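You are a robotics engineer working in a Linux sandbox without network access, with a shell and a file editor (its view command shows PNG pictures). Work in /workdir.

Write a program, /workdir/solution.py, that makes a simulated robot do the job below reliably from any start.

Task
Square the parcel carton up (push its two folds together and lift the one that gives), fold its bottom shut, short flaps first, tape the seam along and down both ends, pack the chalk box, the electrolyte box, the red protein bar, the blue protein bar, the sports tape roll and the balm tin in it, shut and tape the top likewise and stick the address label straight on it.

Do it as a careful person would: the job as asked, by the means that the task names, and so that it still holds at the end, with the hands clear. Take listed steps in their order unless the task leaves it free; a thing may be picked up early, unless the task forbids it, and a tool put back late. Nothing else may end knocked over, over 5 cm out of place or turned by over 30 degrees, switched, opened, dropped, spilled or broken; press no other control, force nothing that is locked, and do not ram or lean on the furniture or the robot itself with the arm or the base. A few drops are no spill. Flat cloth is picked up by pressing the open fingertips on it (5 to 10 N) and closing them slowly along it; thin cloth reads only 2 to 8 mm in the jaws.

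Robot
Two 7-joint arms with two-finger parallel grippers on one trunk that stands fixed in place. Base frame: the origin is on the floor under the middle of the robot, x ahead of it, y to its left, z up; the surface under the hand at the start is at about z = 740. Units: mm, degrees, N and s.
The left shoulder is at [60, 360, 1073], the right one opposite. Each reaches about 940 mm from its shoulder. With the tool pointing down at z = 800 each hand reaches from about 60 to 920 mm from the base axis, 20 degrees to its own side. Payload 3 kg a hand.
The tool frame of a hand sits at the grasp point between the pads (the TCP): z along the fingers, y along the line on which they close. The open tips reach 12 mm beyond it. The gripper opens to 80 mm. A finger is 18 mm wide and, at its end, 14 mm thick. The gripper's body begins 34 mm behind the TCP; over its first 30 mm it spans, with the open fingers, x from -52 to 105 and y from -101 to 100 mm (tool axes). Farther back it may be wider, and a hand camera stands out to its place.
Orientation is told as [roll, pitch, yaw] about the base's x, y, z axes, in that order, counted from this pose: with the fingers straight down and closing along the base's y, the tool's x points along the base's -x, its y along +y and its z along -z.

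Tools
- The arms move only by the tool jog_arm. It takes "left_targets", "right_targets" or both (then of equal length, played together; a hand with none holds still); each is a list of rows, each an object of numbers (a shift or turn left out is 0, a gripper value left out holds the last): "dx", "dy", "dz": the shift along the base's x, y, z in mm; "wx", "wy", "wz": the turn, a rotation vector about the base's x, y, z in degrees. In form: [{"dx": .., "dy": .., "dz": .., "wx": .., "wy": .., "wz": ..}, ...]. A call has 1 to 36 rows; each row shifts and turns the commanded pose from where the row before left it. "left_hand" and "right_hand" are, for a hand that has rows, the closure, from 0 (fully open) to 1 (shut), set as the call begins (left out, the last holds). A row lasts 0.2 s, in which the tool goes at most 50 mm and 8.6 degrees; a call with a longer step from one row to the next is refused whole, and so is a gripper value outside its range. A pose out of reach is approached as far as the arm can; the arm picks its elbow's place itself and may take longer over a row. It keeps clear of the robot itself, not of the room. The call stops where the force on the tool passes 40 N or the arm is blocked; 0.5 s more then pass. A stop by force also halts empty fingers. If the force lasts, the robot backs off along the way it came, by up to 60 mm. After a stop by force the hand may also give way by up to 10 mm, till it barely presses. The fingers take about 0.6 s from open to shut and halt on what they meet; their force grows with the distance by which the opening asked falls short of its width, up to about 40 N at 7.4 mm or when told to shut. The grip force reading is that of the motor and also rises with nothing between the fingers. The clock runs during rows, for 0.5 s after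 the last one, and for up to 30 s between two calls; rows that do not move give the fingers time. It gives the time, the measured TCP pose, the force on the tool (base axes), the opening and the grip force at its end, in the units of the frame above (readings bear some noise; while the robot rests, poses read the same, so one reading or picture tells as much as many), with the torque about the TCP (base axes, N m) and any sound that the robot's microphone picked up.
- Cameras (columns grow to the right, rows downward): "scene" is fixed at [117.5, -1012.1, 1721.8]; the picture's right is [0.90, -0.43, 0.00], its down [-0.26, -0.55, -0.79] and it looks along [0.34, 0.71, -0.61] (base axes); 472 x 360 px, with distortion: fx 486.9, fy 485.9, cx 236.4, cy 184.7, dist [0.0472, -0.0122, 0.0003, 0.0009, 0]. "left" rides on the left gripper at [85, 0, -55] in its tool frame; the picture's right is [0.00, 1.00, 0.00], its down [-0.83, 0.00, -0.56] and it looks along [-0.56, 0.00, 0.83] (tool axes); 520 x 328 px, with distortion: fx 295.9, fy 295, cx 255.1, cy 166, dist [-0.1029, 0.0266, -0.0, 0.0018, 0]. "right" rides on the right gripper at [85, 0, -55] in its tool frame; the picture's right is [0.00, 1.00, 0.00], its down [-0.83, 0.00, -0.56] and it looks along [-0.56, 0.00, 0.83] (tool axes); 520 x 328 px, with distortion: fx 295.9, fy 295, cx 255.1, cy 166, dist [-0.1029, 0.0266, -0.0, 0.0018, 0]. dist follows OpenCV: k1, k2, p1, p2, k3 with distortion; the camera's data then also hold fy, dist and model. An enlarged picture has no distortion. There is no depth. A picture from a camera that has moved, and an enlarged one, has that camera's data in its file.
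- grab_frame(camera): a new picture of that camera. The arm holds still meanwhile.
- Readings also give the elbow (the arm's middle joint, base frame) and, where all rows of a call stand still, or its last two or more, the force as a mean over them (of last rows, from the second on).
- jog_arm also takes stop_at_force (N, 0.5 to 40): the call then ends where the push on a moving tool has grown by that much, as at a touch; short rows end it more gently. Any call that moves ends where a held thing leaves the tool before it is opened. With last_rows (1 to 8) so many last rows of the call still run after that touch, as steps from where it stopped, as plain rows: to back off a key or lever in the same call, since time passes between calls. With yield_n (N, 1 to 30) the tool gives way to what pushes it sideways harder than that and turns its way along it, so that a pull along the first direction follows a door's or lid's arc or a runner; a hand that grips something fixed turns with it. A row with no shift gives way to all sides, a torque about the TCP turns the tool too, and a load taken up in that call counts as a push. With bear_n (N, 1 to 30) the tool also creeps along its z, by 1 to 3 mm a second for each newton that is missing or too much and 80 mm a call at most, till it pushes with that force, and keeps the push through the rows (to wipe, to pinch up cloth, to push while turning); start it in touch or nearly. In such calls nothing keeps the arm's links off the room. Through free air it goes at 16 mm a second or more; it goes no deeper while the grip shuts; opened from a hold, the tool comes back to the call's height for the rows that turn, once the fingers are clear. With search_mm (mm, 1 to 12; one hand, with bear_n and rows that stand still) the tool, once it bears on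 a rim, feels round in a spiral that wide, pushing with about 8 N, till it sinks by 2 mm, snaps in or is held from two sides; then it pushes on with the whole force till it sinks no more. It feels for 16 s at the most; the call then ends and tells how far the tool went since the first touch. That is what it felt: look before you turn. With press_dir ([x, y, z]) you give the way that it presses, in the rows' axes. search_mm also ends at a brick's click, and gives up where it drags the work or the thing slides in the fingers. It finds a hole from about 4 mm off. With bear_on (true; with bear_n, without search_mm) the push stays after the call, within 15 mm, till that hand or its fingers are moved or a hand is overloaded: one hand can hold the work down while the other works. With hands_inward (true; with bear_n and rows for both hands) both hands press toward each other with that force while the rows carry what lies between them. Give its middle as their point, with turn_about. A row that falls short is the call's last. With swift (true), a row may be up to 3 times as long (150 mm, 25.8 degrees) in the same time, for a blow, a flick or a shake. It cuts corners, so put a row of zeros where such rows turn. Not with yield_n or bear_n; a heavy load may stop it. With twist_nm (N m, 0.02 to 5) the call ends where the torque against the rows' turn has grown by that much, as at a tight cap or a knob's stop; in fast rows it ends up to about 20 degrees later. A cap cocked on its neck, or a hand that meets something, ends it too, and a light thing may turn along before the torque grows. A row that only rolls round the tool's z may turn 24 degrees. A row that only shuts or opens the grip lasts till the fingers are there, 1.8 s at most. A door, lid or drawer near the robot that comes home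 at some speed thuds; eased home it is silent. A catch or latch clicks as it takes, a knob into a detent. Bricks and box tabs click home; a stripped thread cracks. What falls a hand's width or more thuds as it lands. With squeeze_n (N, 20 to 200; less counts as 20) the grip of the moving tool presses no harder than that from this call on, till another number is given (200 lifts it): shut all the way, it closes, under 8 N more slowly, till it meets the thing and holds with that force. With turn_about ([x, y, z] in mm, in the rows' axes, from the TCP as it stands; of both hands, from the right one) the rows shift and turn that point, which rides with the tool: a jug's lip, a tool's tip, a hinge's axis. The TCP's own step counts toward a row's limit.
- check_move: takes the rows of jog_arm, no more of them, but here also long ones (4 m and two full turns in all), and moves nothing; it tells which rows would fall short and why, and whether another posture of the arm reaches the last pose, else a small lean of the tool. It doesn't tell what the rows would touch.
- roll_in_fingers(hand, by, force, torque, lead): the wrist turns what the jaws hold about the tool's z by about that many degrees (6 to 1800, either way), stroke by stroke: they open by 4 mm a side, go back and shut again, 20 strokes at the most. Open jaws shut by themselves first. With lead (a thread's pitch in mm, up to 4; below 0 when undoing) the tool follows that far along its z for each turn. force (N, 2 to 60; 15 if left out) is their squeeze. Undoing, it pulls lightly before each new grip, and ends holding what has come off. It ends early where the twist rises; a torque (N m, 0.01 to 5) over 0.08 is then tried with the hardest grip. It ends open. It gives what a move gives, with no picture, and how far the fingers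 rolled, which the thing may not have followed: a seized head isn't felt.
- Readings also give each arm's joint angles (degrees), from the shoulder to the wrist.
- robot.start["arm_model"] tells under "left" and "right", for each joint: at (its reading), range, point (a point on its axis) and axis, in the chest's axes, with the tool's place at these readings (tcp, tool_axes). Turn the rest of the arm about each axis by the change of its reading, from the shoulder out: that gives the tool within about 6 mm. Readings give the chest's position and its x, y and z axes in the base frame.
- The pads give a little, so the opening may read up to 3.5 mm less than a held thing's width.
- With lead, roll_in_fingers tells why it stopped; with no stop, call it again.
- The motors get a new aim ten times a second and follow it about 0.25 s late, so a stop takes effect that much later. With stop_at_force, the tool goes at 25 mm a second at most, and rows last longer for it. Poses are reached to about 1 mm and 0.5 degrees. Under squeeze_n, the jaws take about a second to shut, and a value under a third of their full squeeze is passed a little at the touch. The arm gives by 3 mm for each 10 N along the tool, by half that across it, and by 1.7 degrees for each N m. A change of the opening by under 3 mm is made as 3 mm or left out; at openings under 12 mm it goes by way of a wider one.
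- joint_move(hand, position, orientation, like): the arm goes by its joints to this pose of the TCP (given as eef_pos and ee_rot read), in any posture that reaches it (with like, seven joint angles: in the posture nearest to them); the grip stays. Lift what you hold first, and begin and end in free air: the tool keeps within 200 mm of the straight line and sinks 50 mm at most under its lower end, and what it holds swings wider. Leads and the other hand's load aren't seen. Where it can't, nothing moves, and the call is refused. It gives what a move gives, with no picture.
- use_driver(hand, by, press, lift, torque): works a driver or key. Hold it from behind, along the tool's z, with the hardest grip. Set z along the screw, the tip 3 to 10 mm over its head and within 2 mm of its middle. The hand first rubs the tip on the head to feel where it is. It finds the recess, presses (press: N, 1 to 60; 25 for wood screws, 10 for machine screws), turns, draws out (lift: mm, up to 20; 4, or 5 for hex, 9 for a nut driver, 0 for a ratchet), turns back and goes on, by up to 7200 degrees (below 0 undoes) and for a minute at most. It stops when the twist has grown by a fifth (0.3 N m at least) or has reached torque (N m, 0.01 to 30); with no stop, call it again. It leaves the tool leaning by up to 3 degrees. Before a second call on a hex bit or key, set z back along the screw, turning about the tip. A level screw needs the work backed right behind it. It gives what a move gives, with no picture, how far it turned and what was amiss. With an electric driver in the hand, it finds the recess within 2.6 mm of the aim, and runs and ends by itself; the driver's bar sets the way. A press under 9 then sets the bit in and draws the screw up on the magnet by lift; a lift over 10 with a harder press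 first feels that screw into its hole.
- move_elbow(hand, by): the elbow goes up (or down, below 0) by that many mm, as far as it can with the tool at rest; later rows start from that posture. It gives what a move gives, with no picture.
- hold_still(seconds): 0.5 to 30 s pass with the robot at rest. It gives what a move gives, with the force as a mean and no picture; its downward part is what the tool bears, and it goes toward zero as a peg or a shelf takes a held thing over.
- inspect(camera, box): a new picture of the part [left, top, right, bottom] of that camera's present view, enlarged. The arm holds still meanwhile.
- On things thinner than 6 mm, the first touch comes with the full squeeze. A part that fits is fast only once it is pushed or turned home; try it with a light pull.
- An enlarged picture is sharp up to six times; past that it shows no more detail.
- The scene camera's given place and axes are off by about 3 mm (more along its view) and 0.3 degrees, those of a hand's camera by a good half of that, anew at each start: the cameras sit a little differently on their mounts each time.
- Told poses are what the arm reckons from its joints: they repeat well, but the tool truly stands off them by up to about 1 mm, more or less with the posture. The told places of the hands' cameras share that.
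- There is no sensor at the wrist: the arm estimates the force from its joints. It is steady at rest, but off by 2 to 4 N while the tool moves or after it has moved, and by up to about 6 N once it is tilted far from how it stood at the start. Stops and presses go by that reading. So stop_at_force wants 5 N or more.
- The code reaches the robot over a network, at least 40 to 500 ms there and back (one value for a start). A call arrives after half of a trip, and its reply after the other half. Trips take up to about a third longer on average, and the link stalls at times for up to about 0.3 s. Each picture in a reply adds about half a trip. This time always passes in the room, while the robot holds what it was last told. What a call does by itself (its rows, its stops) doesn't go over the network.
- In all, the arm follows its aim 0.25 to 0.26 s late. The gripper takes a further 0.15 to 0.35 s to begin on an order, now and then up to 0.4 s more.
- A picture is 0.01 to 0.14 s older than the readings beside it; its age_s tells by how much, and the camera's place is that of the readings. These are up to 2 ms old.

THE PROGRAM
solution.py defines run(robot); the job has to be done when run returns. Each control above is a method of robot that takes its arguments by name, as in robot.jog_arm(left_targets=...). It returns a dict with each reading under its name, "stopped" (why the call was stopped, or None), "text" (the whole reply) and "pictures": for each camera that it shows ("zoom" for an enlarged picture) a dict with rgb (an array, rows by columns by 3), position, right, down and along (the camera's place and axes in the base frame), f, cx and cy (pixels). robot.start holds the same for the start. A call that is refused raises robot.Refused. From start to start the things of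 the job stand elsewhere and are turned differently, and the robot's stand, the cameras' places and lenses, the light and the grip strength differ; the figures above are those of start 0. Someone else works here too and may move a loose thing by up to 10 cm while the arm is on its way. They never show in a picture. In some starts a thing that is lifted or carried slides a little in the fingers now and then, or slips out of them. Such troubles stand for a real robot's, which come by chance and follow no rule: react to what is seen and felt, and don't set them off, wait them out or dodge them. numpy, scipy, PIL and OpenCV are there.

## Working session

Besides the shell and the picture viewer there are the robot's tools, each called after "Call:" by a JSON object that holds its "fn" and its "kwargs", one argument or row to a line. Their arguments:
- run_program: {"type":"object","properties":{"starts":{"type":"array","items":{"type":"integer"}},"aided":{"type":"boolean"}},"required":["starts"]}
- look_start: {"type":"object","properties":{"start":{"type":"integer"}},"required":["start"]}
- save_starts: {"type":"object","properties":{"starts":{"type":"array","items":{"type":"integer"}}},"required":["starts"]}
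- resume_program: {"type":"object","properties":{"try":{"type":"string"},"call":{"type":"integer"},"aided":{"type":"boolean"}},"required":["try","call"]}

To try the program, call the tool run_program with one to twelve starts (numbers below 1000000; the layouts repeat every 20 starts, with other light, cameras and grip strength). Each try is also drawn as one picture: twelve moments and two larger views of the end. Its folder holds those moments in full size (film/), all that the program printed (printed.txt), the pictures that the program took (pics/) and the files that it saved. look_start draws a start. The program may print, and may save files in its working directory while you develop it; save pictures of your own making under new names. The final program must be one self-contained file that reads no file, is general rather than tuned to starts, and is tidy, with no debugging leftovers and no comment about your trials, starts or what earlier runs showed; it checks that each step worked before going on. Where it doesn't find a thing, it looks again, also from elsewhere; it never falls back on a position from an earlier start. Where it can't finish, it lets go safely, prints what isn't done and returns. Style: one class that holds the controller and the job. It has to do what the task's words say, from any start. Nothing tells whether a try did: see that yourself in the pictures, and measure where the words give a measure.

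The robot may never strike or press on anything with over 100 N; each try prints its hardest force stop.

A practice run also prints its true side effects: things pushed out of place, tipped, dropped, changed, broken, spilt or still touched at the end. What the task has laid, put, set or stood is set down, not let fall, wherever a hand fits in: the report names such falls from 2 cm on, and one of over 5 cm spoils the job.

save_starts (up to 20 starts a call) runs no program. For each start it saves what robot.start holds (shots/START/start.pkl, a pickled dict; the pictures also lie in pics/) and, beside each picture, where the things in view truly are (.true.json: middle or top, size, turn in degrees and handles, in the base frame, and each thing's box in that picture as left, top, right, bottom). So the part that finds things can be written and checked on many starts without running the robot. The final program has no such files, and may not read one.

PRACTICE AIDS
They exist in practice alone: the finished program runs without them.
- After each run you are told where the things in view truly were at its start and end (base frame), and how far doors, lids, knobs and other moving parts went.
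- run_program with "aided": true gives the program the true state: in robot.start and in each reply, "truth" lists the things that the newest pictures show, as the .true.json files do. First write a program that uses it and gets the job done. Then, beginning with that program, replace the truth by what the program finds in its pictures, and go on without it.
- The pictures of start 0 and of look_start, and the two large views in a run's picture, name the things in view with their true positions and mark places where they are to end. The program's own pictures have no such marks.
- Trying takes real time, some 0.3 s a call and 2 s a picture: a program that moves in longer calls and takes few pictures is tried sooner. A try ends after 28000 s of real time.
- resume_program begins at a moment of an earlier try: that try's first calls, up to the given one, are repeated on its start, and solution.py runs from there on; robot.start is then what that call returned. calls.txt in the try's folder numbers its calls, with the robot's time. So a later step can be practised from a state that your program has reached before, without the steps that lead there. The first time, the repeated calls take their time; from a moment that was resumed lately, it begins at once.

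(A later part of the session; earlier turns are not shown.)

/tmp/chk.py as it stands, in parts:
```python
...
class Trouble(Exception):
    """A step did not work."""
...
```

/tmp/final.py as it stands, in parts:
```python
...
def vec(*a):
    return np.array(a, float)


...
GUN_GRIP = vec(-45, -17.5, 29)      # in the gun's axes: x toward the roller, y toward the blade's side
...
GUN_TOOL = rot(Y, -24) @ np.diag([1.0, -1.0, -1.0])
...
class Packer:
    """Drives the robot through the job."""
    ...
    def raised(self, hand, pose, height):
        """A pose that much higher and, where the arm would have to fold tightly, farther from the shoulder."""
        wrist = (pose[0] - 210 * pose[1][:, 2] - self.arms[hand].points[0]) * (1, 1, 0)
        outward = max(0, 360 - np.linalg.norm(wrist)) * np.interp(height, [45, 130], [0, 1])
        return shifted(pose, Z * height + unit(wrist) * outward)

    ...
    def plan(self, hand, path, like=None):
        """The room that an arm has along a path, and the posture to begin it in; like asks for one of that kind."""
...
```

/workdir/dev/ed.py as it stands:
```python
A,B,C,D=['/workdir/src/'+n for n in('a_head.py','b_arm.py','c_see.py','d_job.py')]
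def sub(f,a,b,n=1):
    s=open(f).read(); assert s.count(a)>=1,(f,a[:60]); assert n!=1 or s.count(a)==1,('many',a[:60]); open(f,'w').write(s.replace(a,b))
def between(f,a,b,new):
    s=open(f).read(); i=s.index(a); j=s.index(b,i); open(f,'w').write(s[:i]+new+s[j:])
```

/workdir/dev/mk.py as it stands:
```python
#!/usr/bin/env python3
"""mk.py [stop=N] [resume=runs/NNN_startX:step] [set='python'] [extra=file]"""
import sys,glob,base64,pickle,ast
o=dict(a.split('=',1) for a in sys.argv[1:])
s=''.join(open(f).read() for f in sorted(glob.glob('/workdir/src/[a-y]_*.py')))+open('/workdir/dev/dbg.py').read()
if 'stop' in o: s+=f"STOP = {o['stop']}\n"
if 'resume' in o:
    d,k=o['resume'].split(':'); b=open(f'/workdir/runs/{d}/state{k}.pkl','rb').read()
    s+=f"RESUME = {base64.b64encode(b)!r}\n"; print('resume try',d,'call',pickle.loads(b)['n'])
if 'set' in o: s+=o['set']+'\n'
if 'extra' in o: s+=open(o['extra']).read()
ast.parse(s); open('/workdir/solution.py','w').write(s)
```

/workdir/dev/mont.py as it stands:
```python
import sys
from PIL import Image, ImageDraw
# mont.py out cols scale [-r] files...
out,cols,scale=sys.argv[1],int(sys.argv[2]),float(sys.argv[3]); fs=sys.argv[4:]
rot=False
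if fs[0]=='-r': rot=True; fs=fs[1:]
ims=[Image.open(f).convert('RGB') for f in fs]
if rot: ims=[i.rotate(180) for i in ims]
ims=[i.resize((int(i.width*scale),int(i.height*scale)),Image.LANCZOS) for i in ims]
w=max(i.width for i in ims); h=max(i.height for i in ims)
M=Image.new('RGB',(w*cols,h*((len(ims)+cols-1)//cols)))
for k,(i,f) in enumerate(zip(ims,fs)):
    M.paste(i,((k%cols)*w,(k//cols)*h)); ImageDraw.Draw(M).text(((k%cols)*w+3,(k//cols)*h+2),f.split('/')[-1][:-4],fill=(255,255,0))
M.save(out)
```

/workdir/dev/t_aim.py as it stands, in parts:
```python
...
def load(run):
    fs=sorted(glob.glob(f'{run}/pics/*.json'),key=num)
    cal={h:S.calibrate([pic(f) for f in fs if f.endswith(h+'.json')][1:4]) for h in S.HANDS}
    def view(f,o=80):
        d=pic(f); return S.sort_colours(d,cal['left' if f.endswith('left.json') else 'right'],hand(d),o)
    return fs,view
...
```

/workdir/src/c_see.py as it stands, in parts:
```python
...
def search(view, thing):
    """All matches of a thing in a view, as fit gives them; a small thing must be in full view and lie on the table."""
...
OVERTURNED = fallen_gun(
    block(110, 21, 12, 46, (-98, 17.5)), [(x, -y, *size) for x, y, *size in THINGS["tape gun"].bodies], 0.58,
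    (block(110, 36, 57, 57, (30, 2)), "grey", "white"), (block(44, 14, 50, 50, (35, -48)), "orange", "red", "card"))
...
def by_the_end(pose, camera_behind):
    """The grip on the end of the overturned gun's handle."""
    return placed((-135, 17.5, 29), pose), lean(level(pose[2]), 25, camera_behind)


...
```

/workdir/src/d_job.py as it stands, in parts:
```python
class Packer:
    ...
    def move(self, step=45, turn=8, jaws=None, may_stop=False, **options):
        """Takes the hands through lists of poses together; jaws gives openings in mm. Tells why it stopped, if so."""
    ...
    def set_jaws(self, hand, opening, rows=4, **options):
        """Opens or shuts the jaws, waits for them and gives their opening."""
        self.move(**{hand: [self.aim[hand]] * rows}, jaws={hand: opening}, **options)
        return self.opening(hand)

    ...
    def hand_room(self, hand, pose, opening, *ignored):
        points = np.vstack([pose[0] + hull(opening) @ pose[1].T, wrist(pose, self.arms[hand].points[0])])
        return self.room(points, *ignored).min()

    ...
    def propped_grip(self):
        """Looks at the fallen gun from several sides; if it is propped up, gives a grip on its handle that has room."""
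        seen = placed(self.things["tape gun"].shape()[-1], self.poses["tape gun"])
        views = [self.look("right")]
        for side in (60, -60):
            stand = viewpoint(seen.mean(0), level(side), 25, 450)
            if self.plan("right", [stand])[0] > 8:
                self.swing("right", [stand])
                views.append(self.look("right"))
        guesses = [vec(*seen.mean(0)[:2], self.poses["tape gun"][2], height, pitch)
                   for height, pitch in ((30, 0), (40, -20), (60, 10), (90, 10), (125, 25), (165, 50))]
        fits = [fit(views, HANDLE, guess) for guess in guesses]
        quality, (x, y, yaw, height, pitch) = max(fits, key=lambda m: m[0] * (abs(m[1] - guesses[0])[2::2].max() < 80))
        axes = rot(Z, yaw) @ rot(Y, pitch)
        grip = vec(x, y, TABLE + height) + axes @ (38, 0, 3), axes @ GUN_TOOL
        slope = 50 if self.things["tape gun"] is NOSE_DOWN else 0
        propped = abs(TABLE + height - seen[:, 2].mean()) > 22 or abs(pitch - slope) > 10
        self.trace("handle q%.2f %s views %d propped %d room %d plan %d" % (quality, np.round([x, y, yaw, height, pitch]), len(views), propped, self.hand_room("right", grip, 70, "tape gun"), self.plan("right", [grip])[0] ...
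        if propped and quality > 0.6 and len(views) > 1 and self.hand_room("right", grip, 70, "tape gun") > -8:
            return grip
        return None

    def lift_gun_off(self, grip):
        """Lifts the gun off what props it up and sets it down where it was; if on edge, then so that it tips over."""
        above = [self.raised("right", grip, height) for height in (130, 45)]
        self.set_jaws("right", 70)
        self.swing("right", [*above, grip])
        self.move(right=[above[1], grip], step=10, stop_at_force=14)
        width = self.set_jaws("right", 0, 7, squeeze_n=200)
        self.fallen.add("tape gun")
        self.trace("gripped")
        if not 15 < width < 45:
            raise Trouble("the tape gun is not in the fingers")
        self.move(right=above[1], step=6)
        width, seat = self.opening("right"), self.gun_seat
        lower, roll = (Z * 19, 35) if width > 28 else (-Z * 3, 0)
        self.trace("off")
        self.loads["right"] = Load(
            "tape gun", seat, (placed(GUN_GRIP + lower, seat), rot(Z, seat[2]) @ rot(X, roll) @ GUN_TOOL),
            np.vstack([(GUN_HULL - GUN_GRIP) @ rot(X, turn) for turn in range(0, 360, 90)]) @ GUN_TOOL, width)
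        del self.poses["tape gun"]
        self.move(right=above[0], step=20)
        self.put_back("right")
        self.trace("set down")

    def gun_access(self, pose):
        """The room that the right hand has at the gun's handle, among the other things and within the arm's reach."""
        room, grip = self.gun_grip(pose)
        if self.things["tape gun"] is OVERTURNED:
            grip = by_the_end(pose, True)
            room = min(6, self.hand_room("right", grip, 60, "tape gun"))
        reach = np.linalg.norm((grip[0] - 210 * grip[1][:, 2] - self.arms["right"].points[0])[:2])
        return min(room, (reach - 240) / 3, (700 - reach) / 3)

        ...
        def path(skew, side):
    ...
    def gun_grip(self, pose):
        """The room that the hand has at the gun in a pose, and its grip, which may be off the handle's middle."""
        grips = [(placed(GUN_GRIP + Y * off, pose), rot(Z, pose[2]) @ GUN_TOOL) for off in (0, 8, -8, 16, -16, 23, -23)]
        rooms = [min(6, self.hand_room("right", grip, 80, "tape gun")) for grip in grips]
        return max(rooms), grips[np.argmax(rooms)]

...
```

```bash
cd /workdir && python3 - <<'E'
import sys; sys.path.insert(0,'dev')
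from ed import *
sub(D,"if not 15 < width < 45:\n            raise Trouble(\"the tape gun is not in the fingers\")\n        self.move(right=above[1], step=6)","if not 15 < width < 52:\n            raise Trouble(\"the tape gun is not in the fingers\")\n        self.move(right=above[1], step=6)")
sub(D,"abs(pitch - slope) > 10","abs(pitch - slope) > 14")
sub(D,'self.hand_room("right", grip, 70, "tape gun") > -8:','self.hand_room("right", grip, 70, "tape gun") > -15:')
sub(D,"""        self.move(right=[above[1], grip], step=10, stop_at_force=14)
        width = self.set_jaws("right", 0, 7, squeeze_n=200)""","""        self.move(right=above[1], stop_at_force=14)
        self.move(right=grip, step=5, stop_at_force=12, may_stop=True)
        width = self.set_jaws("right", 0, 7, squeeze_n=200)""")
sub(D,"""        room, grip = self.gun_grip(pose)
        if self.things["tape gun"] is OVERTURNED:
            grip = by_the_end(pose, True)
""","""        (room, grip), farthest = self.gun_grip(pose), 765
        if self.things["tape gun"] is OVERTURNED:
            grip, farthest = by_the_end(pose, True), 700
""")
sub(D,"(700 - reach) / 3","(farthest - reach) / 3")
E
grep -n "gun_access\|def gun_grip" src/d_job.py; sed -n '/def gun_grip/,/def brace/p' src/d_job.py | head -120
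```

```text
426:            elif name == "tape gun" and self.gun_access(self.poses[name]) < -4:
539:    def gun_access(self, pose):
552:            return (self.gun_access(pose + shift) + bonus(pose + shift) - 0.03 * np.linalg.norm(shift)
1041:    def gun_grip(self, pose):
    def gun_grip(self, pose):
        """The room that the hand has at the gun in a pose, and its grip, which may be off the handle's middle."""
        grips = [(placed(GUN_GRIP + Y * off, pose), rot(Z, pose[2]) @ GUN_TOOL) for off in (0, 8, -8, 16, -16, 23, -23)]
        rooms = [min(6, self.hand_room("right", grip, 80, "tape gun")) for grip in grips]
        return max(rooms), grips[np.argmax(rooms)]

    def take_gun(self):
        """Lifts the tape gun by its handle, which comes to rest against the hand."""
        def off_middle(grip):
            return (grip[0] - placed(GUN_GRIP, self.poses["tape gun"])) * (1, 1, 0)

        def grasp():
            grip = self.gun_grip(self.poses["tape gun"])[1]
            self.set_jaws("right", min(80, 50 + 2 * np.linalg.norm(off_middle(grip))), 2)
            return [grip]

        self.recover("tape gun")
        grip = self.approach("right", "tape gun", grasp)
        self.move(right=grip, step=10, stop_at_force=14)
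        self.set_jaws("right", 0, 6, squeeze_n=200)
        self.gun_seat = self.poses["tape gun"] = self.poses["tape gun"] + off_middle(grip)
        if self.gun_home is None:
            self.gun_home = self.gun_seat
        self.lift("right", "tape gun", grip, GUN_HULL, 22)
        self.trace("lifted", None)

    def roller_in_hand(self):
        """Where the gun's roller is, in the tool's axes; a look at the gun tells if it has slid in the fingers."""
        if not self.holds("right"):
            raise Trouble("the tape gun is not in the fingers")
        load = self.loads["right"]
        quality, seat = fit([carried(self.look("right"), self.pose("right"), load.grip)], HELD_GUN, vec(*load.seat, 0))
        slid = vec((seat[:3] - load.seat) @ level(load.seat[2]), 0, -seat[3])
        self.trace("inhand %.2f %s" % (quality, slid.round(1)), "right")
        if quality > 0.85 and abs(seat[3]) > 8:
            raise Trouble("the tape gun has turned in the fingers")
        return (GUN_ROLLER - GUN_GRIP + slid * (quality > 0.85)) @ GUN_TOOL

    def draw_gun(self, stroke):
        """Takes the gun through poses; after a jolt, the left hand bears on anew and the stroke goes on."""
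        why = self.move(right=stroke, may_stop=True)
        if not why:
            return
        if "force" not in why:
            raise Trouble(why)
        if self.last["left_wrist_force"][2] < 7:
            hold, self.aim["left"] = self.aim["left"], self.pose("left")
            self.move(left=hold, step=3)
        nearest = np.argmin([np.linalg.norm(place - self.aim["right"][0]) for place, _ in stroke])
        self.trace("jolt", None)
        self.move(right=stroke[nearest:], step=10, turn=3)

    def tape(self, top):
        """Rolls the gun up the right end, along the seam and down the left end, and cuts the tape there.

        On the ends, the wrist twists on to press the roller; more and more, since the handle prises the jaws open.
        A strong grip gives less and so gets less twist, or the roller would push the carton away.
        Between prised jaws the gun swivels off the seam, so the hand goes the other way as the twist grows.
        """
        centre, s, far = self.place("carton")

        def gun(along, height, slant, twist=0):
            u, v = s * sin(slant) - Z * cos(slant), -s * cos(slant) - Z * sin(slant)
            tool = np.column_stack([u, v, np.cross(u, v)]) @ GUN_TOOL
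            spot = centre + s * along + far * max(0, -twist - 6) + Z * (top + height)
            return spot - tool @ roller, rot(far, twist) @ tool

        def brace(height):
```

```bash
cd /workdir && python3 dev/final.py && cp solution.py /tmp/cand.py && cp keep/final_22a.py solution.py && cat > /tmp/t_reach.py <<'E'
import sys,pickle,glob; sys.path.insert(0,'/tmp')
from cand import *
class R: pass
R.start=pickle.load(open(sorted(glob.glob('/workdir/shots/*/start.pkl'))[0],'rb'))
b=Packer(R)
print(b.arms['right'].points[0], GUN_TOOL.round(2), GUN_GRIP)
for yaw in (-60,0,60,120,180):
    out=[]
    for x in range(640,1001,30):
        pose=vec(x,-400,yaw); b.poses['tape gun']=pose
        grip=b.gun_grip(pose)[1]
        reach=np.linalg.norm((grip[0]-210*grip[1][:,2]-b.arms['right'].points[0])[:2])
        if 660<reach<830:
            out.append("%d:%d"%(reach,b.plan('right',[b.raised('right',grip,h) for h in (150,45,0)])[0]))
    print(yaw,*out)
E
python3 /tmp/t_reach.py
```

```text
2020 lines
[  60.  -360.  1073.2] [[ 0.91  0.    0.41]
 [ 0.   -1.    0.  ]
 [ 0.41  0.   -0.91]] [-45.  -17.5  29. ]
-60 682:42 712:37 742:36 772:13 802:-21
0 662:37 691:37 721:33 751:15 781:-26 811:-13
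60 669:38 698:35 728:36 757:25 786:-1 816:-11
120 675:51 705:47 734:41 764:32 793:0 823:-6
180 710:47 740:41 770:28 800:-25
```

```bash
cd /workdir && sed -i 's/self.gun_grip(pose), 765/self.gun_grip(pose), 755/' src/d_job.py && python3 dev/mk.py set='DROPS=6;HIGH=(50,110);MAXT=99' extra=dev/e_prop.py && python3 -c "import ast;ast.parse(open('solution.py').read())"
```

```text
(no output)
```

Call:
{"fn": "run_program", "kwargs": {
  "starts": [259,263,264,268,279,280],
  "aided": true
}}

```text
start 259: the program ran to its end; ended at 835 s after 461 calls; force stops 0; side effects: none; picture: runs/127_start259/film.png
truly, at the start (base frame, mm): parcel carton middle [531.0, 112.0, 742.0], turned -79.0 degrees; chalk box middle [749.0, 205.0, 757.0], turned -147.0 degrees; parcel carton inside top [488.0, 103.0, 828.0], turned -79.0 degrees; electrolyte box middle [423.0, 409.0, 753.0], turned 93.0 degrees; red protein bar middle [402.0, 268.0, 749.0], turned -124.0 degrees; blue protein bar middle [639.0, 383.0, 749.0], turned -178.0 degrees; balm tin middle [533.0, 442.0, 751.0], turned 87.0 degrees; address label middle [655.0, -490.0, 815.0], turned -85.0 degrees; parcel carton back bottom flap middle [473.0, -73.0, 752.0], turned to 0.0 degrees (shut 90.0, open 0.0); parcel carton back wall middle [565.0, -55.0, 752.0], turned to 178.0 degrees (shut 90.0, open 0.0); parcel carton back top flap middle [657.0, -36.0, 752.0], turned to 0.0 degrees (shut 90.0, open 0.0); parcel carton front bottom flap middle [439.0, 93.0, 742.0], turned to 0.0 degrees (shut 90.0, open 0.0); parcel carton left bottom flap middle [436.0, 129.0, 749.0], turned to 0.0 degrees (shut 90.0, open 0.0); parcel carton left wall middle [524.0, 146.0, 749.0], turned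 to 2.0 degrees (shut 90.0, open 0.0); parcel carton left top flap middle [612.0, 164.0, 749.0], turned to 0.0 degrees (shut 90.0, open 0.0); red tape gun middle [545.0, -326.0, 769.0], turned -4.0 degrees
truly, at the end (base frame, mm): chalk box middle [749.0, 205.0, 757.0], turned -147.0 degrees; parcel carton inside top [487.0, 103.0, 828.0], turned -79.0 degrees; electrolyte box middle [423.0, 409.0, 753.0], turned 93.0 degrees; red protein bar middle [402.0, 268.0, 749.0], turned -124.0 degrees; blue protein bar middle [639.0, 383.0, 749.0], turned -178.0 degrees; balm tin middle [533.0, 442.0, 751.0], turned 87.0 degrees; address label middle [656.0, -490.0, 815.0], turned -85.0 degrees; red tape gun middle [477.0, -369.0, 769.0], turned -28.0 degrees; label feeder middle [681.0, -488.0, 777.0], turned -85.0 degrees; parcel carton right bottom flap middle [483.0, -107.0, 745.0], turned to 0.3 degrees (shut 90.0, open 0.0); parcel carton right wall middle [571.0, -89.0, 745.0], turned to 2.0 degrees (shut 90.0, open 0.0); parcel carton back bottom flap middle [472.0, -73.0, 752.0], turned to -0.4 degrees (shut 90.0, open 0.0); parcel carton back wall middle [564.0, -54.0, 752.0], turned to 178.0 degrees (shut 90.0, open 0.0); parcel carton back top flap middle [656.0, -36.0, 751.0], turned to 0.4 degrees (shut 90.0, open 0.0); whisk ball middle [498.0, -728.0, 757.0], turned -90.0 degrees; leaflet middle [839.0, -98.0, 873.0], turned -92.0 degrees
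truly, parts that move: parcel carton back bottom flap turns from 90 (shut) to 0 (open) degrees: 0 at the start, -0.4 to 0 on the way, -0.4 at the end; parcel carton back wall turns from 90 (shut) to 0 (open) degrees: 178 at the start, 178 to 178 on the way, 178 at the end; parcel carton back top flap turns from 90 (shut) to 0 (open) degrees: 0 at the start, 0 to 0.4 on the way, 0.4 at the end; parcel carton front bottom flap turns from 90 (shut) to 0 (open) degrees: 0 at the start, 0 to 0 on the way, 0 at the end; parcel carton left bottom flap turns from 90 (shut) to 0 (open) degrees: 0 at the start, 0 to 0 on the way, 0 at the end; parcel carton left wall turns from 90 (shut) to 0 (open) degrees: 2 at the start, 2 to 2 on the way, 2 at the end; parcel carton left top flap turns from 90 (shut) to 0 (open) degrees: 0 at the start, 0 to 0 on the way, 0 at the end; parcel carton right bottom flap turns from 90 (shut) to 0 (open) degrees: -0 at the start, -0 to 0.3 on the way, 0.3 at the end

start 263: the program ran to its end; ended at 874 s after 455 calls; force stops 0; side effects: none; picture: runs/127_start263/film.png
truly, at the start (base frame, mm): parcel carton middle [602.0, 20.0, 742.0], turned -81.0 degrees; chalk box middle [758.0, 235.0, 757.0], turned 157.0 degrees; parcel carton inside top [558.0, 13.0, 828.0], turned -81.0 degrees; electrolyte box middle [404.0, 171.0, 753.0], turned -87.0 degrees; red protein bar middle [363.0, 53.0, 749.0], turned -101.0 degrees; blue protein bar middle [512.0, 212.0, 749.0], turned 79.0 degrees; sports tape roll middle [477.0, 374.0, 752.0], turned 87.0 degrees; balm tin middle [560.0, 391.0, 751.0], turned 105.0 degrees; address label middle [640.0, -514.0, 815.0], turned -85.0 degrees; leaflet middle [878.0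, -144.0, 873.0], turned -84.0 degrees; parcel carton back top flap middle [721.0, -134.0, 752.0], turned to 0.0 degrees (shut 90.0, open 0.0); parcel carton back wall middle [628.0, -148.0, 752.0], turned to 178.0 degrees (shut 90.0, open 0.0); parcel carton back bottom flap middle [535.0, -162.0, 752.0], turned to 0.0 degrees (shut 90.0, open 0.0); parcel carton front top flap middle [695.0, 34.0, 742.0], turned to 0.0 degrees (shut 90.0, open 0.0); red tape gun middle [586.0, -333.0, 769.0], turned -7.0 degrees; parcel carton left top flap middle [685.0, 68.0, 749.0], turned to 0.0 degrees (shut 90.0, open 0.0)
truly, at the end (base frame, mm): chalk box middle [758.0, 235.0, 757.0], turned 157.0 degrees; parcel carton inside top [548.0, 66.0, 828.0], turned -122.0 degrees; electrolyte box middle [404.0, 171.0, 753.0], turned -87.0 degrees; red protein bar middle [363.0, 53.0, 749.0], turned -101.0 degrees; blue protein bar middle [525.0, 259.0, 749.0], turned 89.0 degrees; sports tape roll middle [477.0, 374.0, 752.0], turned 87.0 degrees; balm tin middle [560.0, 391.0, 751.0], turned 105.0 degrees; address label middle [640.0, -514.0, 815.0], turned -85.0 degrees
truly, parts that move: parcel carton back top flap turns from 90 (shut) to 0 (open) degrees: 0 at the start, 0 to 0.4 on the way, 0.4 at the end; parcel carton back wall turns from 90 (shut) to 0 (open) degrees: 178 at the start, 178 to 178 on the way, 178 at the end; parcel carton back bottom flap turns from 90 (shut) to 0 (open) degrees: 0 at the start, 0 to 0.3 on the way, 0.3 at the end; parcel carton front top flap turns from 90 (shut) to 0 (open) degrees: 0 at the start, 0 to 0.1 on the way, 0.1 at the end; parcel carton left top flap turns from 90 (shut) to 0 (open) degrees: 0 at the start, 0 to 0.1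 on the way, 0.1 at the end; parcel carton right bottom flap turns from 90 (shut) to 0 (open) degrees: -0 at the start, -0 to -0 on the way, 0 at the end; parcel carton right top flap turns from 90 (shut) to 0 (open) degrees: -0 at the start, -0.1 to -0 on the way, -0.1 at the end; parcel carton right wall turns from 90 (shut) to 0 (open) degrees: 2 at the start, 2 to 2 on the way, 2 at the end

start 264: the program ran to its end; ended at 573 s after 324 calls; force stops 1, the hardest at 45 N; side effects: none; picture: runs/127_start264/film.png
truly, at the start (base frame, mm): parcel carton middle [488.0, 65.0, 742.0], turned -90.0 degrees; chalk box middle [519.0, 475.0, 757.0], turned 150.0 degrees; parcel carton inside top [443.0, 65.0, 828.0], turned -90.0 degrees; electrolyte box middle [626.0, 402.0, 753.0], turned -99.0 degrees; red protein bar middle [570.0, 239.0, 749.0], turned -102.0 degrees; blue protein bar middle [410.0, 431.0, 749.0], turned -109.0 degrees; sports tape roll middle [677.0, 268.0, 752.0], turned -38.0 degrees; balm tin middle [513.0, 369.0, 751.0], turned -104.0 degrees; address label middle [563.0, -465.0, 815.0], turned -90.0 degrees; parcel carton back wall middle [488.0, -105.0, 752.0], turned to 178.0 degrees (shut 90.0, open 0.0); parcel carton back bottom flap middle [394.0, -105.0, 752.0], turned to 0.0 degrees (shut 90.0, open 0.0); parcel carton right wall middle [488.0, -140.0, 745.0], turned to 2.0 degrees (shut 90.0, open 0.0); parcel carton back top flap middle [582.0, -105.0, 752.0], turned to 0.0 degrees (shut 90.0, open 0.0); parcel carton right bottom flap middle [398.0, -140.0, 745.0], turned to -0.0 degrees (shut 90.0, open 0.0); parcel carton left wall middle [488.0, 100.0, 749.0], turned to 2.0 degrees (shut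 90.0, open 0.0); parcel carton front bottom flap middle [394.0, 65.0, 742.0], turned to 0.0 degrees (shut 90.0, open 0.0)
truly, at the end (base frame, mm): chalk box middle [519.0, 475.0, 757.0], turned 150.0 degrees; parcel carton inside top [443.0, 79.0, 839.0], turned -92.0 degrees; electrolyte box middle [626.0, 402.0, 753.0], turned -99.0 degrees; red protein bar middle [570.0, 239.0, 749.0], turned -102.0 degrees; blue protein bar middle [410.0, 431.0, 749.0], turned -109.0 degrees; sports tape roll middle [677.0, 268.0, 752.0], turned -38.0 degrees; balm tin middle [513.0, 369.0, 751.0], turned -104.0 degrees; address label middle [563.0, -465.0, 815.0], turned -90.0 degrees; red tape gun middle [478.0, -298.0, 790.0], turned -53.0 degrees
truly, parts that move: parcel carton back wall turns from 90 (shut) to 0 (open) degrees: 178 at the start, 178 to 178 on the way, 178 at the end; parcel carton back bottom flap turns from 90 (shut) to 0 (open) degrees: 0 at the start, -0.9 to 0 on the way, -0.8 at the end; parcel carton right wall turns from 90 (shut) to 0 (open) degrees: 2 at the start, 2 to 2 on the way, 2 at the end; parcel carton back top flap turns from 90 (shut) to 0 (open) degrees: 0 at the start, 0 to 0.3 on the way, 0.3 at the end; parcel carton right bottom flap turns from 90 (shut) to 0 (open) degrees: -0 at the start, -0 to 1.2 on the way, 1.1 at the end; parcel carton left wall turns from 90 (shut) to 0 (open) degrees: 2 at the start, 2 to 2 on the way, 2 at the end; parcel carton front bottom flap turns from 90 (shut) to 0 (open) degrees: 0 at the start, -0.1 to 0 on the way, -0.1 at the end; parcel carton right top flap turns from 90 (shut) to 0 (open) degrees: -0 at the start, -0 to 0.1 on the way, 0.1 at the end

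start 268: the program ran to its end; ended at 395 s after 280 calls; force stops 0; side effects: parcel gun on the floor; picture: runs/127_start268/film.png
truly, at the start (base frame, mm): parcel carton middle [661.0, 30.0, 742.0], turned -117.0 degrees; chalk box middle [561.0, 460.0, 757.0], turned -175.0 degrees; parcel carton inside top [621.0, 50.0, 828.0], turned -117.0 degrees; electrolyte box middle [722.0, 309.0, 753.0], turned 175.0 degrees; red protein bar middle [549.0, 341.0, 749.0], turned 23.0 degrees; blue protein bar middle [822.0, 171.0, 749.0], turned -81.0 degrees; sports tape roll middle [732.0, 475.0, 752.0], turned 108.0 degrees; balm tin middle [500.0, 251.0, 751.0], turned -15.0 degrees; address label middle [794.0, -465.0, 815.0], turned -93.0 degrees; parcel carton back top flap middle [667.0, -164.0, 752.0], turned to 0.0 degrees (shut 90.0, open 0.0); parcel carton back wall middle [584.0, -121.0, 752.0], turned to 178.0 degrees (shut 90.0, open 0.0); parcel carton right top flap middle [648.0, -193.0, 745.0], turned to -0.0 degrees (shut 90.0, open 0.0); parcel carton right wall middle [568.0, -153.0, 745.0], turned to 2.0 degrees (shut 90.0, open 0.0); parcel carton front top flap middle [744.0, -12.0, 742.0], turned to 0.0 degrees (shut 90.0, open 0.0); red tape gun middle [680.0, -312.0, 769.0], turned 0.0 degrees; parcel carton left top flap middle [757.0, 21.0, 749.0], turned to 0.0 degrees (shut 90.0, open 0.0)
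truly, at the end (base frame, mm): chalk box middle [561.0, 460.0, 757.0], turned -175.0 degrees; parcel carton inside top [622.0, 52.0, 829.0], turned -118.0 degrees; electrolyte box middle [722.0, 309.0, 753.0], turned 175.0 degrees; red protein bar middle [549.0, 341.0, 749.0], turned 23.0 degrees; blue protein bar middle [822.0, 171.0, 749.0], turned -81.0 degrees; sports tape roll middle [732.0, 475.0, 752.0], turned 108.0 degrees; balm tin middle [500.0, 251.0, 751.0], turned -15.0 degrees; address label middle [794.0, -465.0, 815.0], turned -93.0 degrees
truly, parts that move: parcel carton back top flap turns from 90 (shut) to 0 (open) degrees: 0 at the start, 0 to 0.4 on the way, 0.4 at the end; parcel carton back wall turns from 90 (shut) to 0 (open) degrees: 178 at the start, 178 to 178 on the way, 178 at the end; parcel carton right top flap turns from 90 (shut) to 0 (open) degrees: -0 at the start, -0.1 to -0 on the way, -0.1 at the end; parcel carton right wall turns from 90 (shut) to 0 (open) degrees: 2 at the start, 2 to 2 on the way, 2 at the end; parcel carton front top flap turns from 90 (shut) to 0 (open) degrees: 0 at the start, 0 to 0.1 on the way, 0.1 at the end; parcel carton left top flap turns from 90 (shut) to 0 (open) degrees: 0 at the start, 0 to 0.1 on the way, 0.1 at the end; parcel carton right bottom flap turns from 90 (shut) to 0 (open) degrees: -0 at the start, -0 to 0.2 on the way, 0.2 at the end; parcel carton back bottom flap turns from 90 (shut) to 0 (open) degrees: 0 at the start, 0 to 0.2 on the way, 0.2 at the end

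start 279: the program ran to its end; ended at 780 s after 471 calls; force stops 0; side effects: none; picture: runs/127_start279/film.png
truly, at the start (base frame, mm): parcel carton middle [531.0, 112.0, 742.0], turned -79.0 degrees; chalk box middle [749.0, 205.0, 757.0], turned -147.0 degrees; parcel carton inside top [488.0, 103.0, 828.0], turned -79.0 degrees; electrolyte box middle [423.0, 409.0, 753.0], turned 93.0 degrees; red protein bar middle [402.0, 268.0, 749.0], turned -124.0 degrees; blue protein bar middle [639.0, 383.0, 749.0], turned -178.0 degrees; sports tape roll middle [336.0, 393.0, 752.0], turned -133.0 degrees; balm tin middle [533.0, 442.0, 751.0], turned 87.0 degrees; address label middle [655.0, -490.0, 815.0], turned -85.0 degrees; parcel carton back bottom flap middle [473.0, -73.0, 752.0], turned to 0.0 degrees (shut 90.0, open 0.0); parcel carton back wall middle [565.0, -55.0, 752.0], turned to 178.0 degrees (shut 90.0, open 0.0); parcel carton front bottom flap middle [439.0, 93.0, 742.0], turned to 0.0 degrees (shut 90.0, open 0.0); parcel carton left bottom flap middle [436.0, 129.0, 749.0], turned to 0.0 degrees (shut 90.0, open 0.0); parcel carton left wall middle [524.0, 146.0, 749.0], turned to 2.0 degrees (shut 90.0, open 0.0); parcel carton back top flap middle [657.0, -36.0, 752.0], turned to 0.0 degrees (shut 90.0, open 0.0); parcel carton left top flap middle [612.0, 164.0, 749.0], turned to 0.0 degrees (shut 90.0, open 0.0)
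truly, at the end (base frame, mm): chalk box middle [749.0, 205.0, 757.0], turned -147.0 degrees; parcel carton inside top [487.0, 101.0, 833.0], turned -78.0 degrees; electrolyte box middle [423.0, 409.0, 753.0], turned 93.0 degrees; red protein bar middle [402.0, 268.0, 749.0], turned -124.0 degrees; blue protein bar middle [639.0, 383.0, 749.0], turned -178.0 degrees; sports tape roll middle [336.0, 393.0, 752.0], turned -133.0 degrees; balm tin middle [533.0, 442.0, 751.0], turned 87.0 degrees; address label middle [655.0, -490.0, 815.0], turned -85.0 degrees
truly, parts that move: parcel carton back bottom flap turns from 90 (shut) to 0 (open) degrees: 0 at the start, 0 to 0.4 on the way, 0.4 at the end; parcel carton back wall turns from 90 (shut) to 0 (open) degrees: 178 at the start, 178 to 178 on the way, 178 at the end; parcel carton front bottom flap turns from 90 (shut) to 0 (open) degrees: 0 at the start, 0 to 0.8 on the way, 0.8 at the end; parcel carton left bottom flap turns from 90 (shut) to 0 (open) degrees: 0 at the start, -0.6 to 0 on the way, -0.6 at the end; parcel carton left wall turns from 90 (shut) to 0 (open) degrees: 2 at the start, 2 to 2 on the way, 2 at the end; parcel carton back top flap turns from 90 (shut) to 0 (open) degrees: 0 at the start, 0 to 0.1 on the way, 0.1 at the end; parcel carton left top flap turns from 90 (shut) to 0 (open) degrees: 0 at the start, 0 to 0.1 on the way, 0.1 at the end; parcel carton right bottom flap turns from 90 (shut) to 0 (open) degrees: -0 at the start, -0 to -0 on the way, 0 at the end

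start 280: the program ran to its end; ended at 1020 s after 489 calls; force stops 0; side effects: none; picture: runs/127_start280/film.png
truly, at the start (base frame, mm): parcel carton middle [511.0, 104.0, 742.0], turned -73.0 degrees; chalk box middle [691.0, 191.0, 757.0], turned -91.0 degrees; parcel carton inside top [469.0, 90.0, 828.0], turned -73.0 degrees; electrolyte box middle [543.0, 334.0, 753.0], turned 51.0 degrees; red protein bar middle [706.0, 300.0, 749.0], turned -167.0 degrees; blue protein bar middle [786.0, 417.0, 749.0], turned -5.0 degrees; sports tape roll middle [580.0, 469.0, 752.0], turned 17.0 degrees; balm tin middle [642.0, 392.0, 751.0], turned 94.0 degrees; address label middle [665.0, -468.0, 815.0], turned -75.0 degrees; parcel carton back top flap middle [651.0, -31.0, 752.0], turned to 0.0 degrees (shut 90.0, open 0.0); parcel carton back wall middle [562.0, -59.0, 752.0], turned to 178.0 degrees (shut 90.0, open 0.0); parcel carton front top flap middle [601.0, 131.0, 742.0], turned to 0.0 degrees (shut 90.0, open 0.0); parcel carton back bottom flap middle [472.0, -86.0, 752.0], turned to 0.0 degrees (shut 90.0, open 0.0); parcel carton left top flap middle [587.0, 164.0, 749.0], turned to 0.0 degrees (shut 90.0, open 0.0); red tape gun middle [627.0, -262.0, 769.0], turned -17.0 degrees; leaflet middle [957.0, -1.0, 873.0], turned -89.0 degrees
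truly, at the end (base frame, mm): chalk box middle [692.0, 191.0, 757.0], turned -91.0 degrees; parcel carton inside top [459.0, 152.0, 828.0], turned -107.0 degrees; electrolyte box middle [543.0, 334.0, 753.0], turned 51.0 degrees; red protein bar middle [706.0, 300.0, 749.0], turned -167.0 degrees; blue protein bar middle [786.0, 417.0, 749.0], turned -5.0 degrees; sports tape roll middle [580.0, 469.0, 752.0], turned 17.0 degrees; balm tin middle [642.0, 392.0, 751.0], turned 94.0 degrees; address label middle [665.0, -468.0, 815.0], turned -75.0 degrees; red tape gun middle [678.0, -300.0, 769.0], turned -29.0 degrees; label feeder middle [690.0, -462.0, 777.0], turned -75.0 degrees; parcel carton right top flap middle [527.0, -84.0, 745.0], turned to 0.0 degrees (shut 90.0, open 0.0); parcel carton back top flap middle [541.0, -51.0, 751.0], turned to 0.2 degrees (shut 90.0, open 0.0); parcel carton back wall middle [452.0, -23.0, 752.0], turned to 178.0 degrees (shut 90.0, open 0.0); whisk ball middle [598.0, -678.0, 757.0], turned -90.0 degrees; parcel carton back bottom flap middle [362.0, 4.0, 751.0], turned to 0.4 degrees (shut 90.0, open 0.0); blue shaker cup middle [803.0, -683.0, 817.0], turned -90.0 degrees
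truly, parts that move: parcel carton back top flap turns from 90 (shut) to 0 (open) degrees: 0 at the start, 0 to 0.2 on the way, 0.2 at the end; parcel carton back wall turns from 90 (shut) to 0 (open) degrees: 178 at the start, 178 to 178 on the way, 178 at the end; parcel carton front top flap turns from 90 (shut) to 0 (open) degrees: 0 at the start, 0 to 0.4 on the way, 0.4 at the end; parcel carton back bottom flap turns from 90 (shut) to 0 (open) degrees: 0 at the start, 0 to 0.4 on the way, 0.4 at the end; parcel carton left top flap turns from 90 (shut) to 0 (open) degrees: 0 at the start, -0.1 to 0 on the way, -0.1 at the end; parcel carton right wall turns from 90 (shut) to 0 (open) degrees: 2 at the start, 2 to 2 on the way, 2 at the end; parcel carton right bottom flap turns from 90 (shut) to 0 (open) degrees: -0 at the start, -0 to -0 on the way, -0 at the end; parcel carton right top flap turns from 90 (shut) to 0 (open) degrees: -0 at the start, -0 to -0 on the way, 0 at the end
```

```bash
cd /workdir && cp keep/final_22a.py solution.py; for s in 259 263 264 268 279 280; do echo "== $s"; grep -hE "DROPPED|RECOVERED|GAVE|handle|set down|toppled|Trouble|TROUBLE|laid|slid|gripped" runs/127_start$s/printed.txt | sed -E 's/ L\[.*//; s/ +/ /g' | cut -c1-110 | awk '{printf "%s | ", $0} END{print ""}' | cut -c1-2400; done
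```

```text
== 259

== 263

== 264

== 268

== 279

== 280
```

```bash
cd /workdir && ls runs/127_start259 | head; ls runs/127_start259/*.txt; grep -n "def log" -A6 dev/*.py | head -20
```

```text
calls.txt
film
film.png
log.txt
pics
printed.txt
s012.pkl
s012_tape.png
s013.pkl
s013_tape.png
runs/127_start259/calls.txt
runs/127_start259/log.txt
runs/127_start259/printed.txt
dev/base.py:16:def log(*a):
dev/base.py-17-    print(*a,file=open('log.txt','a'))
dev/base.py-18-class B:
dev/base.py-19-    cut=400
dev/base.py-20-    def __init__(s,robot):
dev/base.py-21-        s.r=robot; s.last=robot.start; s.n=0; s.cmd={h:(s.pos(h),s.ori(h)) for h in ('left','right')}
dev/base.py-22-    def pos(s,h): return np.array(s.last[h+'_eef_pos'],float)
--
dev/dbg.py:11:def log(*a):
dev/dbg.py-12-    print(*a, file=open('log.txt', 'a'))
dev/dbg.py-13-class Stop(BaseException): pass
dev/dbg.py-14-class Proxy:
dev/dbg.py-15-    def __init__(s, r): s.r = r; s.n = 0; s.start = r.start; s.Refused = r.Refused; s.heard = []; s.T = {}
dev/dbg.py-16-    def __getattr__(s, name):
dev/dbg.py-17-        def call(**k):
```

```bash
cd /workdir && cat > dev/lg.py <<'E'
import sys,re
run=sys.argv[1]
for s in sys.argv[2:]:
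    out=[]
    for l in open(f'runs/{run}_start{s}/log.txt'):
        m=re.search(r'(DROPPED|RECOVERED|GAVE UP|handle q.*?plan -?\d+|set down|toppled|laid|slid|gripped|Trouble[:(].{0,70}|TROUBLE.{0,70})',l)
        if m:
            t=re.sub(r' +',' ',m.group(1)).replace('handle ','').replace('. ',' ').replace('views ','v').replace('propped ','P').replace('room ','r').replace('plan ','p')
            n=re.search(r'\d+',l).group(0) if t=='DROPPED' else ''
            out.append(('\n  ' if t=='DROPPED' else '')+n+t)
    print('==',s,' | '.join(out))
E
python3 dev/lg.py 127 259 263 264 268 279 280 | cut -c1-900
```

```text
== 259 
  15DROPPED | q0.88 [ 722 -472 105 126 27.] v3 P1 r24 p55 | gripped | set down | q0.86 [ 462 -339 357 25 -0.] v3 P0 r39 p33 | RECOVERED | 
  30DROPPED | q0.89 [ 693 -467 116 122 25.] v3 P1 r21 p53 | gripped | set down | q0.86 [ 464 -341 -2 24 -0.] v3 P0 r41 p32 | RECOVERED | 
  45DROPPED | q0.87 [ 664 -199 253 3 6.] v2 P1 r-10 p53 | gripped | set down | q0.86 [ 478 -344 -0 25 0.] v3 P0 r46 p36 | RECOVERED | 
  60DROPPED | q0.88 [ 719 -472 117 128 27.] v3 P1 r25 p52 | gripped | set down | q0.87 [ 483 -345 361 25 1.] v3 P0 r47 p38 | RECOVERED | 
  75DROPPED | q0.83 [ 628 -459 136 95 21.] v3 P1 r11 p49 | gripped | set down | q0.87 [ 488 -345 1 25 -0.] v3 P0 r48 p33 | RECOVERED | 
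  90DROPPED | q0.84 [ 391 -345 332 25 -0.] v3 P0 r57 p25 | RECOVERED
== 263 
  15DROPPED | q0.79 [ 554 -248 357 31 1.] v3 P0 r6 p39 | laid | q0.86 [ 495 -488 41 25 0.] v3 P0 r-2 p36 | RECOVERED | 
  33DROPPED | q0.95 [ 680 -473 83 137 32.] v3 P1 r31 p36 | gripped | set down | q0.86 [ 484 -451 19 27 -0.] v3 P0 r25 p36 | RECOVERED | 
  48DROPPED | q0.95 [ 445 -548 44 34 -22.] v3 P1 r19 p14 | gripped | TROUBLE <lambda>:2236 take_gun:1677 recover:1042 lift_gun_off:1156 put_back:8 | q0.86 [ 519 -466 21 25 -0.] v3 P0 r-2 p42 | RECOVERED | 
  65DROPPED | TROUBLE <lambda>:2236 take_gun:1677 recover:1039 Trouble('the tape gun is not | TROUBLE <lambda>:2236 take_gun:1677 recover:1039 Trouble('the tape gun is not | TROUBLE <lambda>:2236 take_gun:1677 recover:1039 Trouble('the tape gun is not | TROUBLE <lambda>:2236 take_gun:1677 recover:1039 Trouble('the tape gun is not | GAVE UP
== 264 
  15DROPPED | q0.86 [ 419 -229 296 24 0.] v3 P0 r12 p25 | RECOVERED | TROUBLE drop:2233 release:880 set_jaws:744 _move2:2185 Trouble('stopped in ro | q0.82 [ 579 -417 45 117 31.] v3 P1 r12 p23 | gripped | set down | q0.94 [ 412 -239 308 36 -11.] v3 P0 r19 p22 | TROUBLE drop:2224 take_gun:1677 recover:1045 Trouble('the tape gun is not in  | TROUBLE drop:2224 take_gun:1679 _move2:2185 Trouble("stopped in row 5 (right  | TROUBLE drop:2224 take_gun:1678 approach:990 Trouble('the tape gun does not s | GAVE UP
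== 268 
  15DROPPED | q0.88 [ 360 -542 -46 28 0.] v3 P0 r23 p14 | RECOVERED | 
  27DROPPED | q0.98 [ 696 -303 339 41 -20.] v3 P1 r40 p43 | gripped | set down | TROUBLE <lambda>:2236 take_gun:1677 recover:1039 Trouble('the tape gun is not | TROUBLE <lambda>:2236 take_gun:1677 recover:1039 Trouble('the tape gun is not | TROUBLE <lambda>:2236 take_gun:1677 recover:1039 Trouble('the tape gun is not | TROUBLE <lambda>:2236 take_gun:1677 recover:1039 Trouble('the tape gun is not | GAVE UP
== 279 
  15DROPPED | q0.97 [ 716 -525 33 87 4.] v3 P1 r-1 p29 | gripped | set down | q0.93 [ 477 -329 340 35 -16.] v3 P1 r48 p25 | gripped | set down | q0.86 [ 460 -337 356 26 0.] v3 P0 r40 p34 | RECOVERED | 
  35DROPPED | q0.88 [ 718 -437 139 111 20.] v3 P1 r13 p61 | gripped | set down | q0.87 [ 467 -339 358 26 1.] v3 P0 r40 p35 | RECOVERED | 
  50DROPPED | q0.85 [ 375 -218 387 31 -2.] v3 P0 r29 p21 | RECOVERED | 
  62DROPPED | q0.96 [ 681 -461 109 137 30.] v3 P1 r32 p34 | gripped | set down | TROUBLE <lambda>:2236 take_gun:1677 recover:1039 Trouble('the tape gun is not | TROUBLE <lambda>:2236 take_gun:1677 recover:1039 Trouble('the tape gun is not | TROUBLE <lambda>:2236 take_gun:1677 recover:1039 Trouble('the tape gun is not | TROUBLE <lambda>:2236 take_gun:1677 recover:1039 Trouble('the tape gun is not | GAVE UP
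== 280 
  15DROPPED | q0.90 [ 715 -488 38 126 24.] v3 P1 r26 p12 | gripped | set down | q0.86 [ 541 -254 -16 28 1.] v3 P0 r32 p45 | RECOVERED | 
  30DROPPED | q0.83 [ 546 -201 25 19 -3.] v3 P0 r-3 p36 | laid | q0.86 [ 556 -266 347 28 -0.] v3 P0 r32 p46 | RECOVERED | 
  48DROPPED | q0.84 [ 708 -413 78 149 40.] v3 P1 r37 p29 | gripped | set down | q0.86 [ 562 -268 345 27 -0.] v3 P0 r36 p47 | RECOVERED | 
  63DROPPED | q0.85 [ 744 -444 131 143 30.] v3 P1 r38 p56 | gripped | set down | q0.86 [ 561 -269 -13 27 -1.] v3 P0 r36 p45 | RECOVERED | 
  78DROPPED | q0.97 [ 463 -234 -35 36 -23.] v3 P1 r26 p28 | gripped | set down | q0.86 [ 575 -281 -23 27 -1.] v3 P0 r41 p48 | RECOVERED | 
  93DROPPED | q0.98 [ 711 -122 277 32 -24.] v2 P1 r22 p35 | gripped | set down | q0.86 [ 595 -273 331 28 3.] v3 P0 r42 p48 | RECOVERED
```

```bash
cd /workdir && grep -nE "set down|off|gripped" runs/127_start268/log.txt | tail -3 | cut -c1-200; grep -nE "set down|off|gripped" runs/127_start279/log.txt | tail -3| cut -c1-200; grep -n DROPPED runs/127_start263/log.txt | tail -1| cut -c1-100; grep -nE "set down|TROUBLE" runs/127_start264/log.txt | cut -c1-160; ls runs/127_start268/*.png runs/127_start264/*.png | xargs -n1 basename | tr '\n' ' '
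```

```text
34:30 gripped #104 t180 kw=178 L [0,2,0] o80.1 m37 R [2,-1,2] o46.5 m46
35:31 off #106 t183 kw=178 L [0,1,0] o80.1 m37 R [1,-1,-4] o45.8 m44
37:32 set down #115 t206  L [-1,0,0] o80.1 m37 R [0,-1,-1] o75.9 m13 thud, thud
75:65 gripped #293 t513 kw=178 L [1,1,-1] o80.0 m36 R [1,1,2] o34.3 m40
76:66 off #295 t516 kw=178 L [1,1,0] o80.0 m36 R [1,1,-4] o34.1 m42
77:67 set down #306 t537 kw=178 L [2,1,-1] o80.0 m36 R [2,-3,0] o64.0 m17
77:65 DROPPED #283 t591  L [-1,0,1] o79.9 m40 R [-1,0,0] o79.9 m25
27:TROUBLE drop:2233 release:880 set_jaws:744 _move2:2185 Trouble('stopped in row 1 (right hand): the force on the tool passed its limit at 45 N (the readings a
36:30 set down #117 t239 kw=178 L [-1,2,0] o80.1 m40 R [0,-1,-1] o51.9 m22
43:TROUBLE drop:2224 take_gun:1677 recover:1045 Trouble('the tape gun is not in the fingers')
67:TROUBLE drop:2224 take_gun:1679 _move2:2185 Trouble("stopped in row 5 (right hand): the force on the tool changed by as much as was asked; the commanded pose
99:TROUBLE drop:2224 take_gun:1678 approach:990 Trouble('the tape gun does not stay in one place')
film.png s012_tape.png s013_tape.png s016_tape.png s018_tape.png s019_tape.png s022_tape.png s023_tape.png s026_tape.png s031_tape.png s033_tape.png s034_tape.png s035_tape.png s037_tape.png s038_tape.png s039_tape.png s040_tape.png s041_tape.png s042_tape.png s043_tape.png s044_tape.png s045_tape.png s046_tape.png s047_tape.png s048_tape.png s049_tape.png s050_tape.png s051_tape.png s052_tape.png s053_tape.png s054_tape.png s055_tape.png s056_tape.png s058_tape.png s059_tape.png s060_tape.png s061_tape.png s062_tape.png s063_tape.png s064_tape.png s065_tape.png s066_tape.png s067_tape.png s068_tape.png s069_tape.png s070_tape.png s071_tape.png s072_tape.png s073_tape.png s074_tape.png s075_tape.png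 s076_tape.png s077_tape.png s078_tape.png s079_tape.png s080_tape.png s081_tape.png s082_tape.png s083_tape.png s084_tape.png s085_tape.png t011_site.png t015_DROPPED.png t025_trouble.png t028_gripped.png t029_off.png t030_set.png t036_trouble.png t057_trouble.png t086_trouble.png film.png s012_tape.png s013_tape.png s016_tape.png s017_tape.png s018_tape.png s020_tape.png s021_tape.png s024_tape.png s025_tape.png s028_tape.png s033_tape.png s034_tape.png s035_tape.png s036_tape.png s037_tape.png s038_tape.png s039_tape.png s040_tape.png s042_tape.png s043_tape.png s044_tape.png s045_tape.png s046_tape.png s047_tape.png s048_tape.png s049_tape.png s050_tape.png s051_tape.png s052_tape.png s053_tape.png s055_tape.png s056_tape.png s057_tape.png s058_tape.png s059_tape.png s060_tape.png s061_tape.png s062_tape.png s063_tape.png s064_tape.png s065_tape.png s066_tape.png s068_tape.png s069_tape.png s070_tape.png s071_tape.png s072_tape.png s073_tape.png s074_tape.png s075_tape.png s076_tape.png s077_tape.png s078_tape.png s079_tape.png t011_site.png t015_DROPPED.png t027_DROPPED.png t030_gripped.png t031_off.png t032_set.png t041_trouble.png t054_trouble.png t067_trouble.png t080_trouble.png 
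```

```bash
cd /workdir && a=runs/127_start268; b=runs/127_start279; c=runs/127_start264; python3 -c "
from PIL import Image; print(Image.open('$a/t030_gripped.png').size)"; python3 dev/mont.py chk/m.png 3 0.8 $a/t027_DROPPED.png $a/t031_off.png $a/t032_set.png $b/t062_DROPPED.png $b/t066_off.png $b/t067_set.png runs/127_start263/t065_DROPPED.png $c/t029_off.png $c/t030_set.png; python3 -c "
from PIL import Image; print(Image.open('chk/m.png').size)"
```

```text
(472, 360)
(1131, 864)
```

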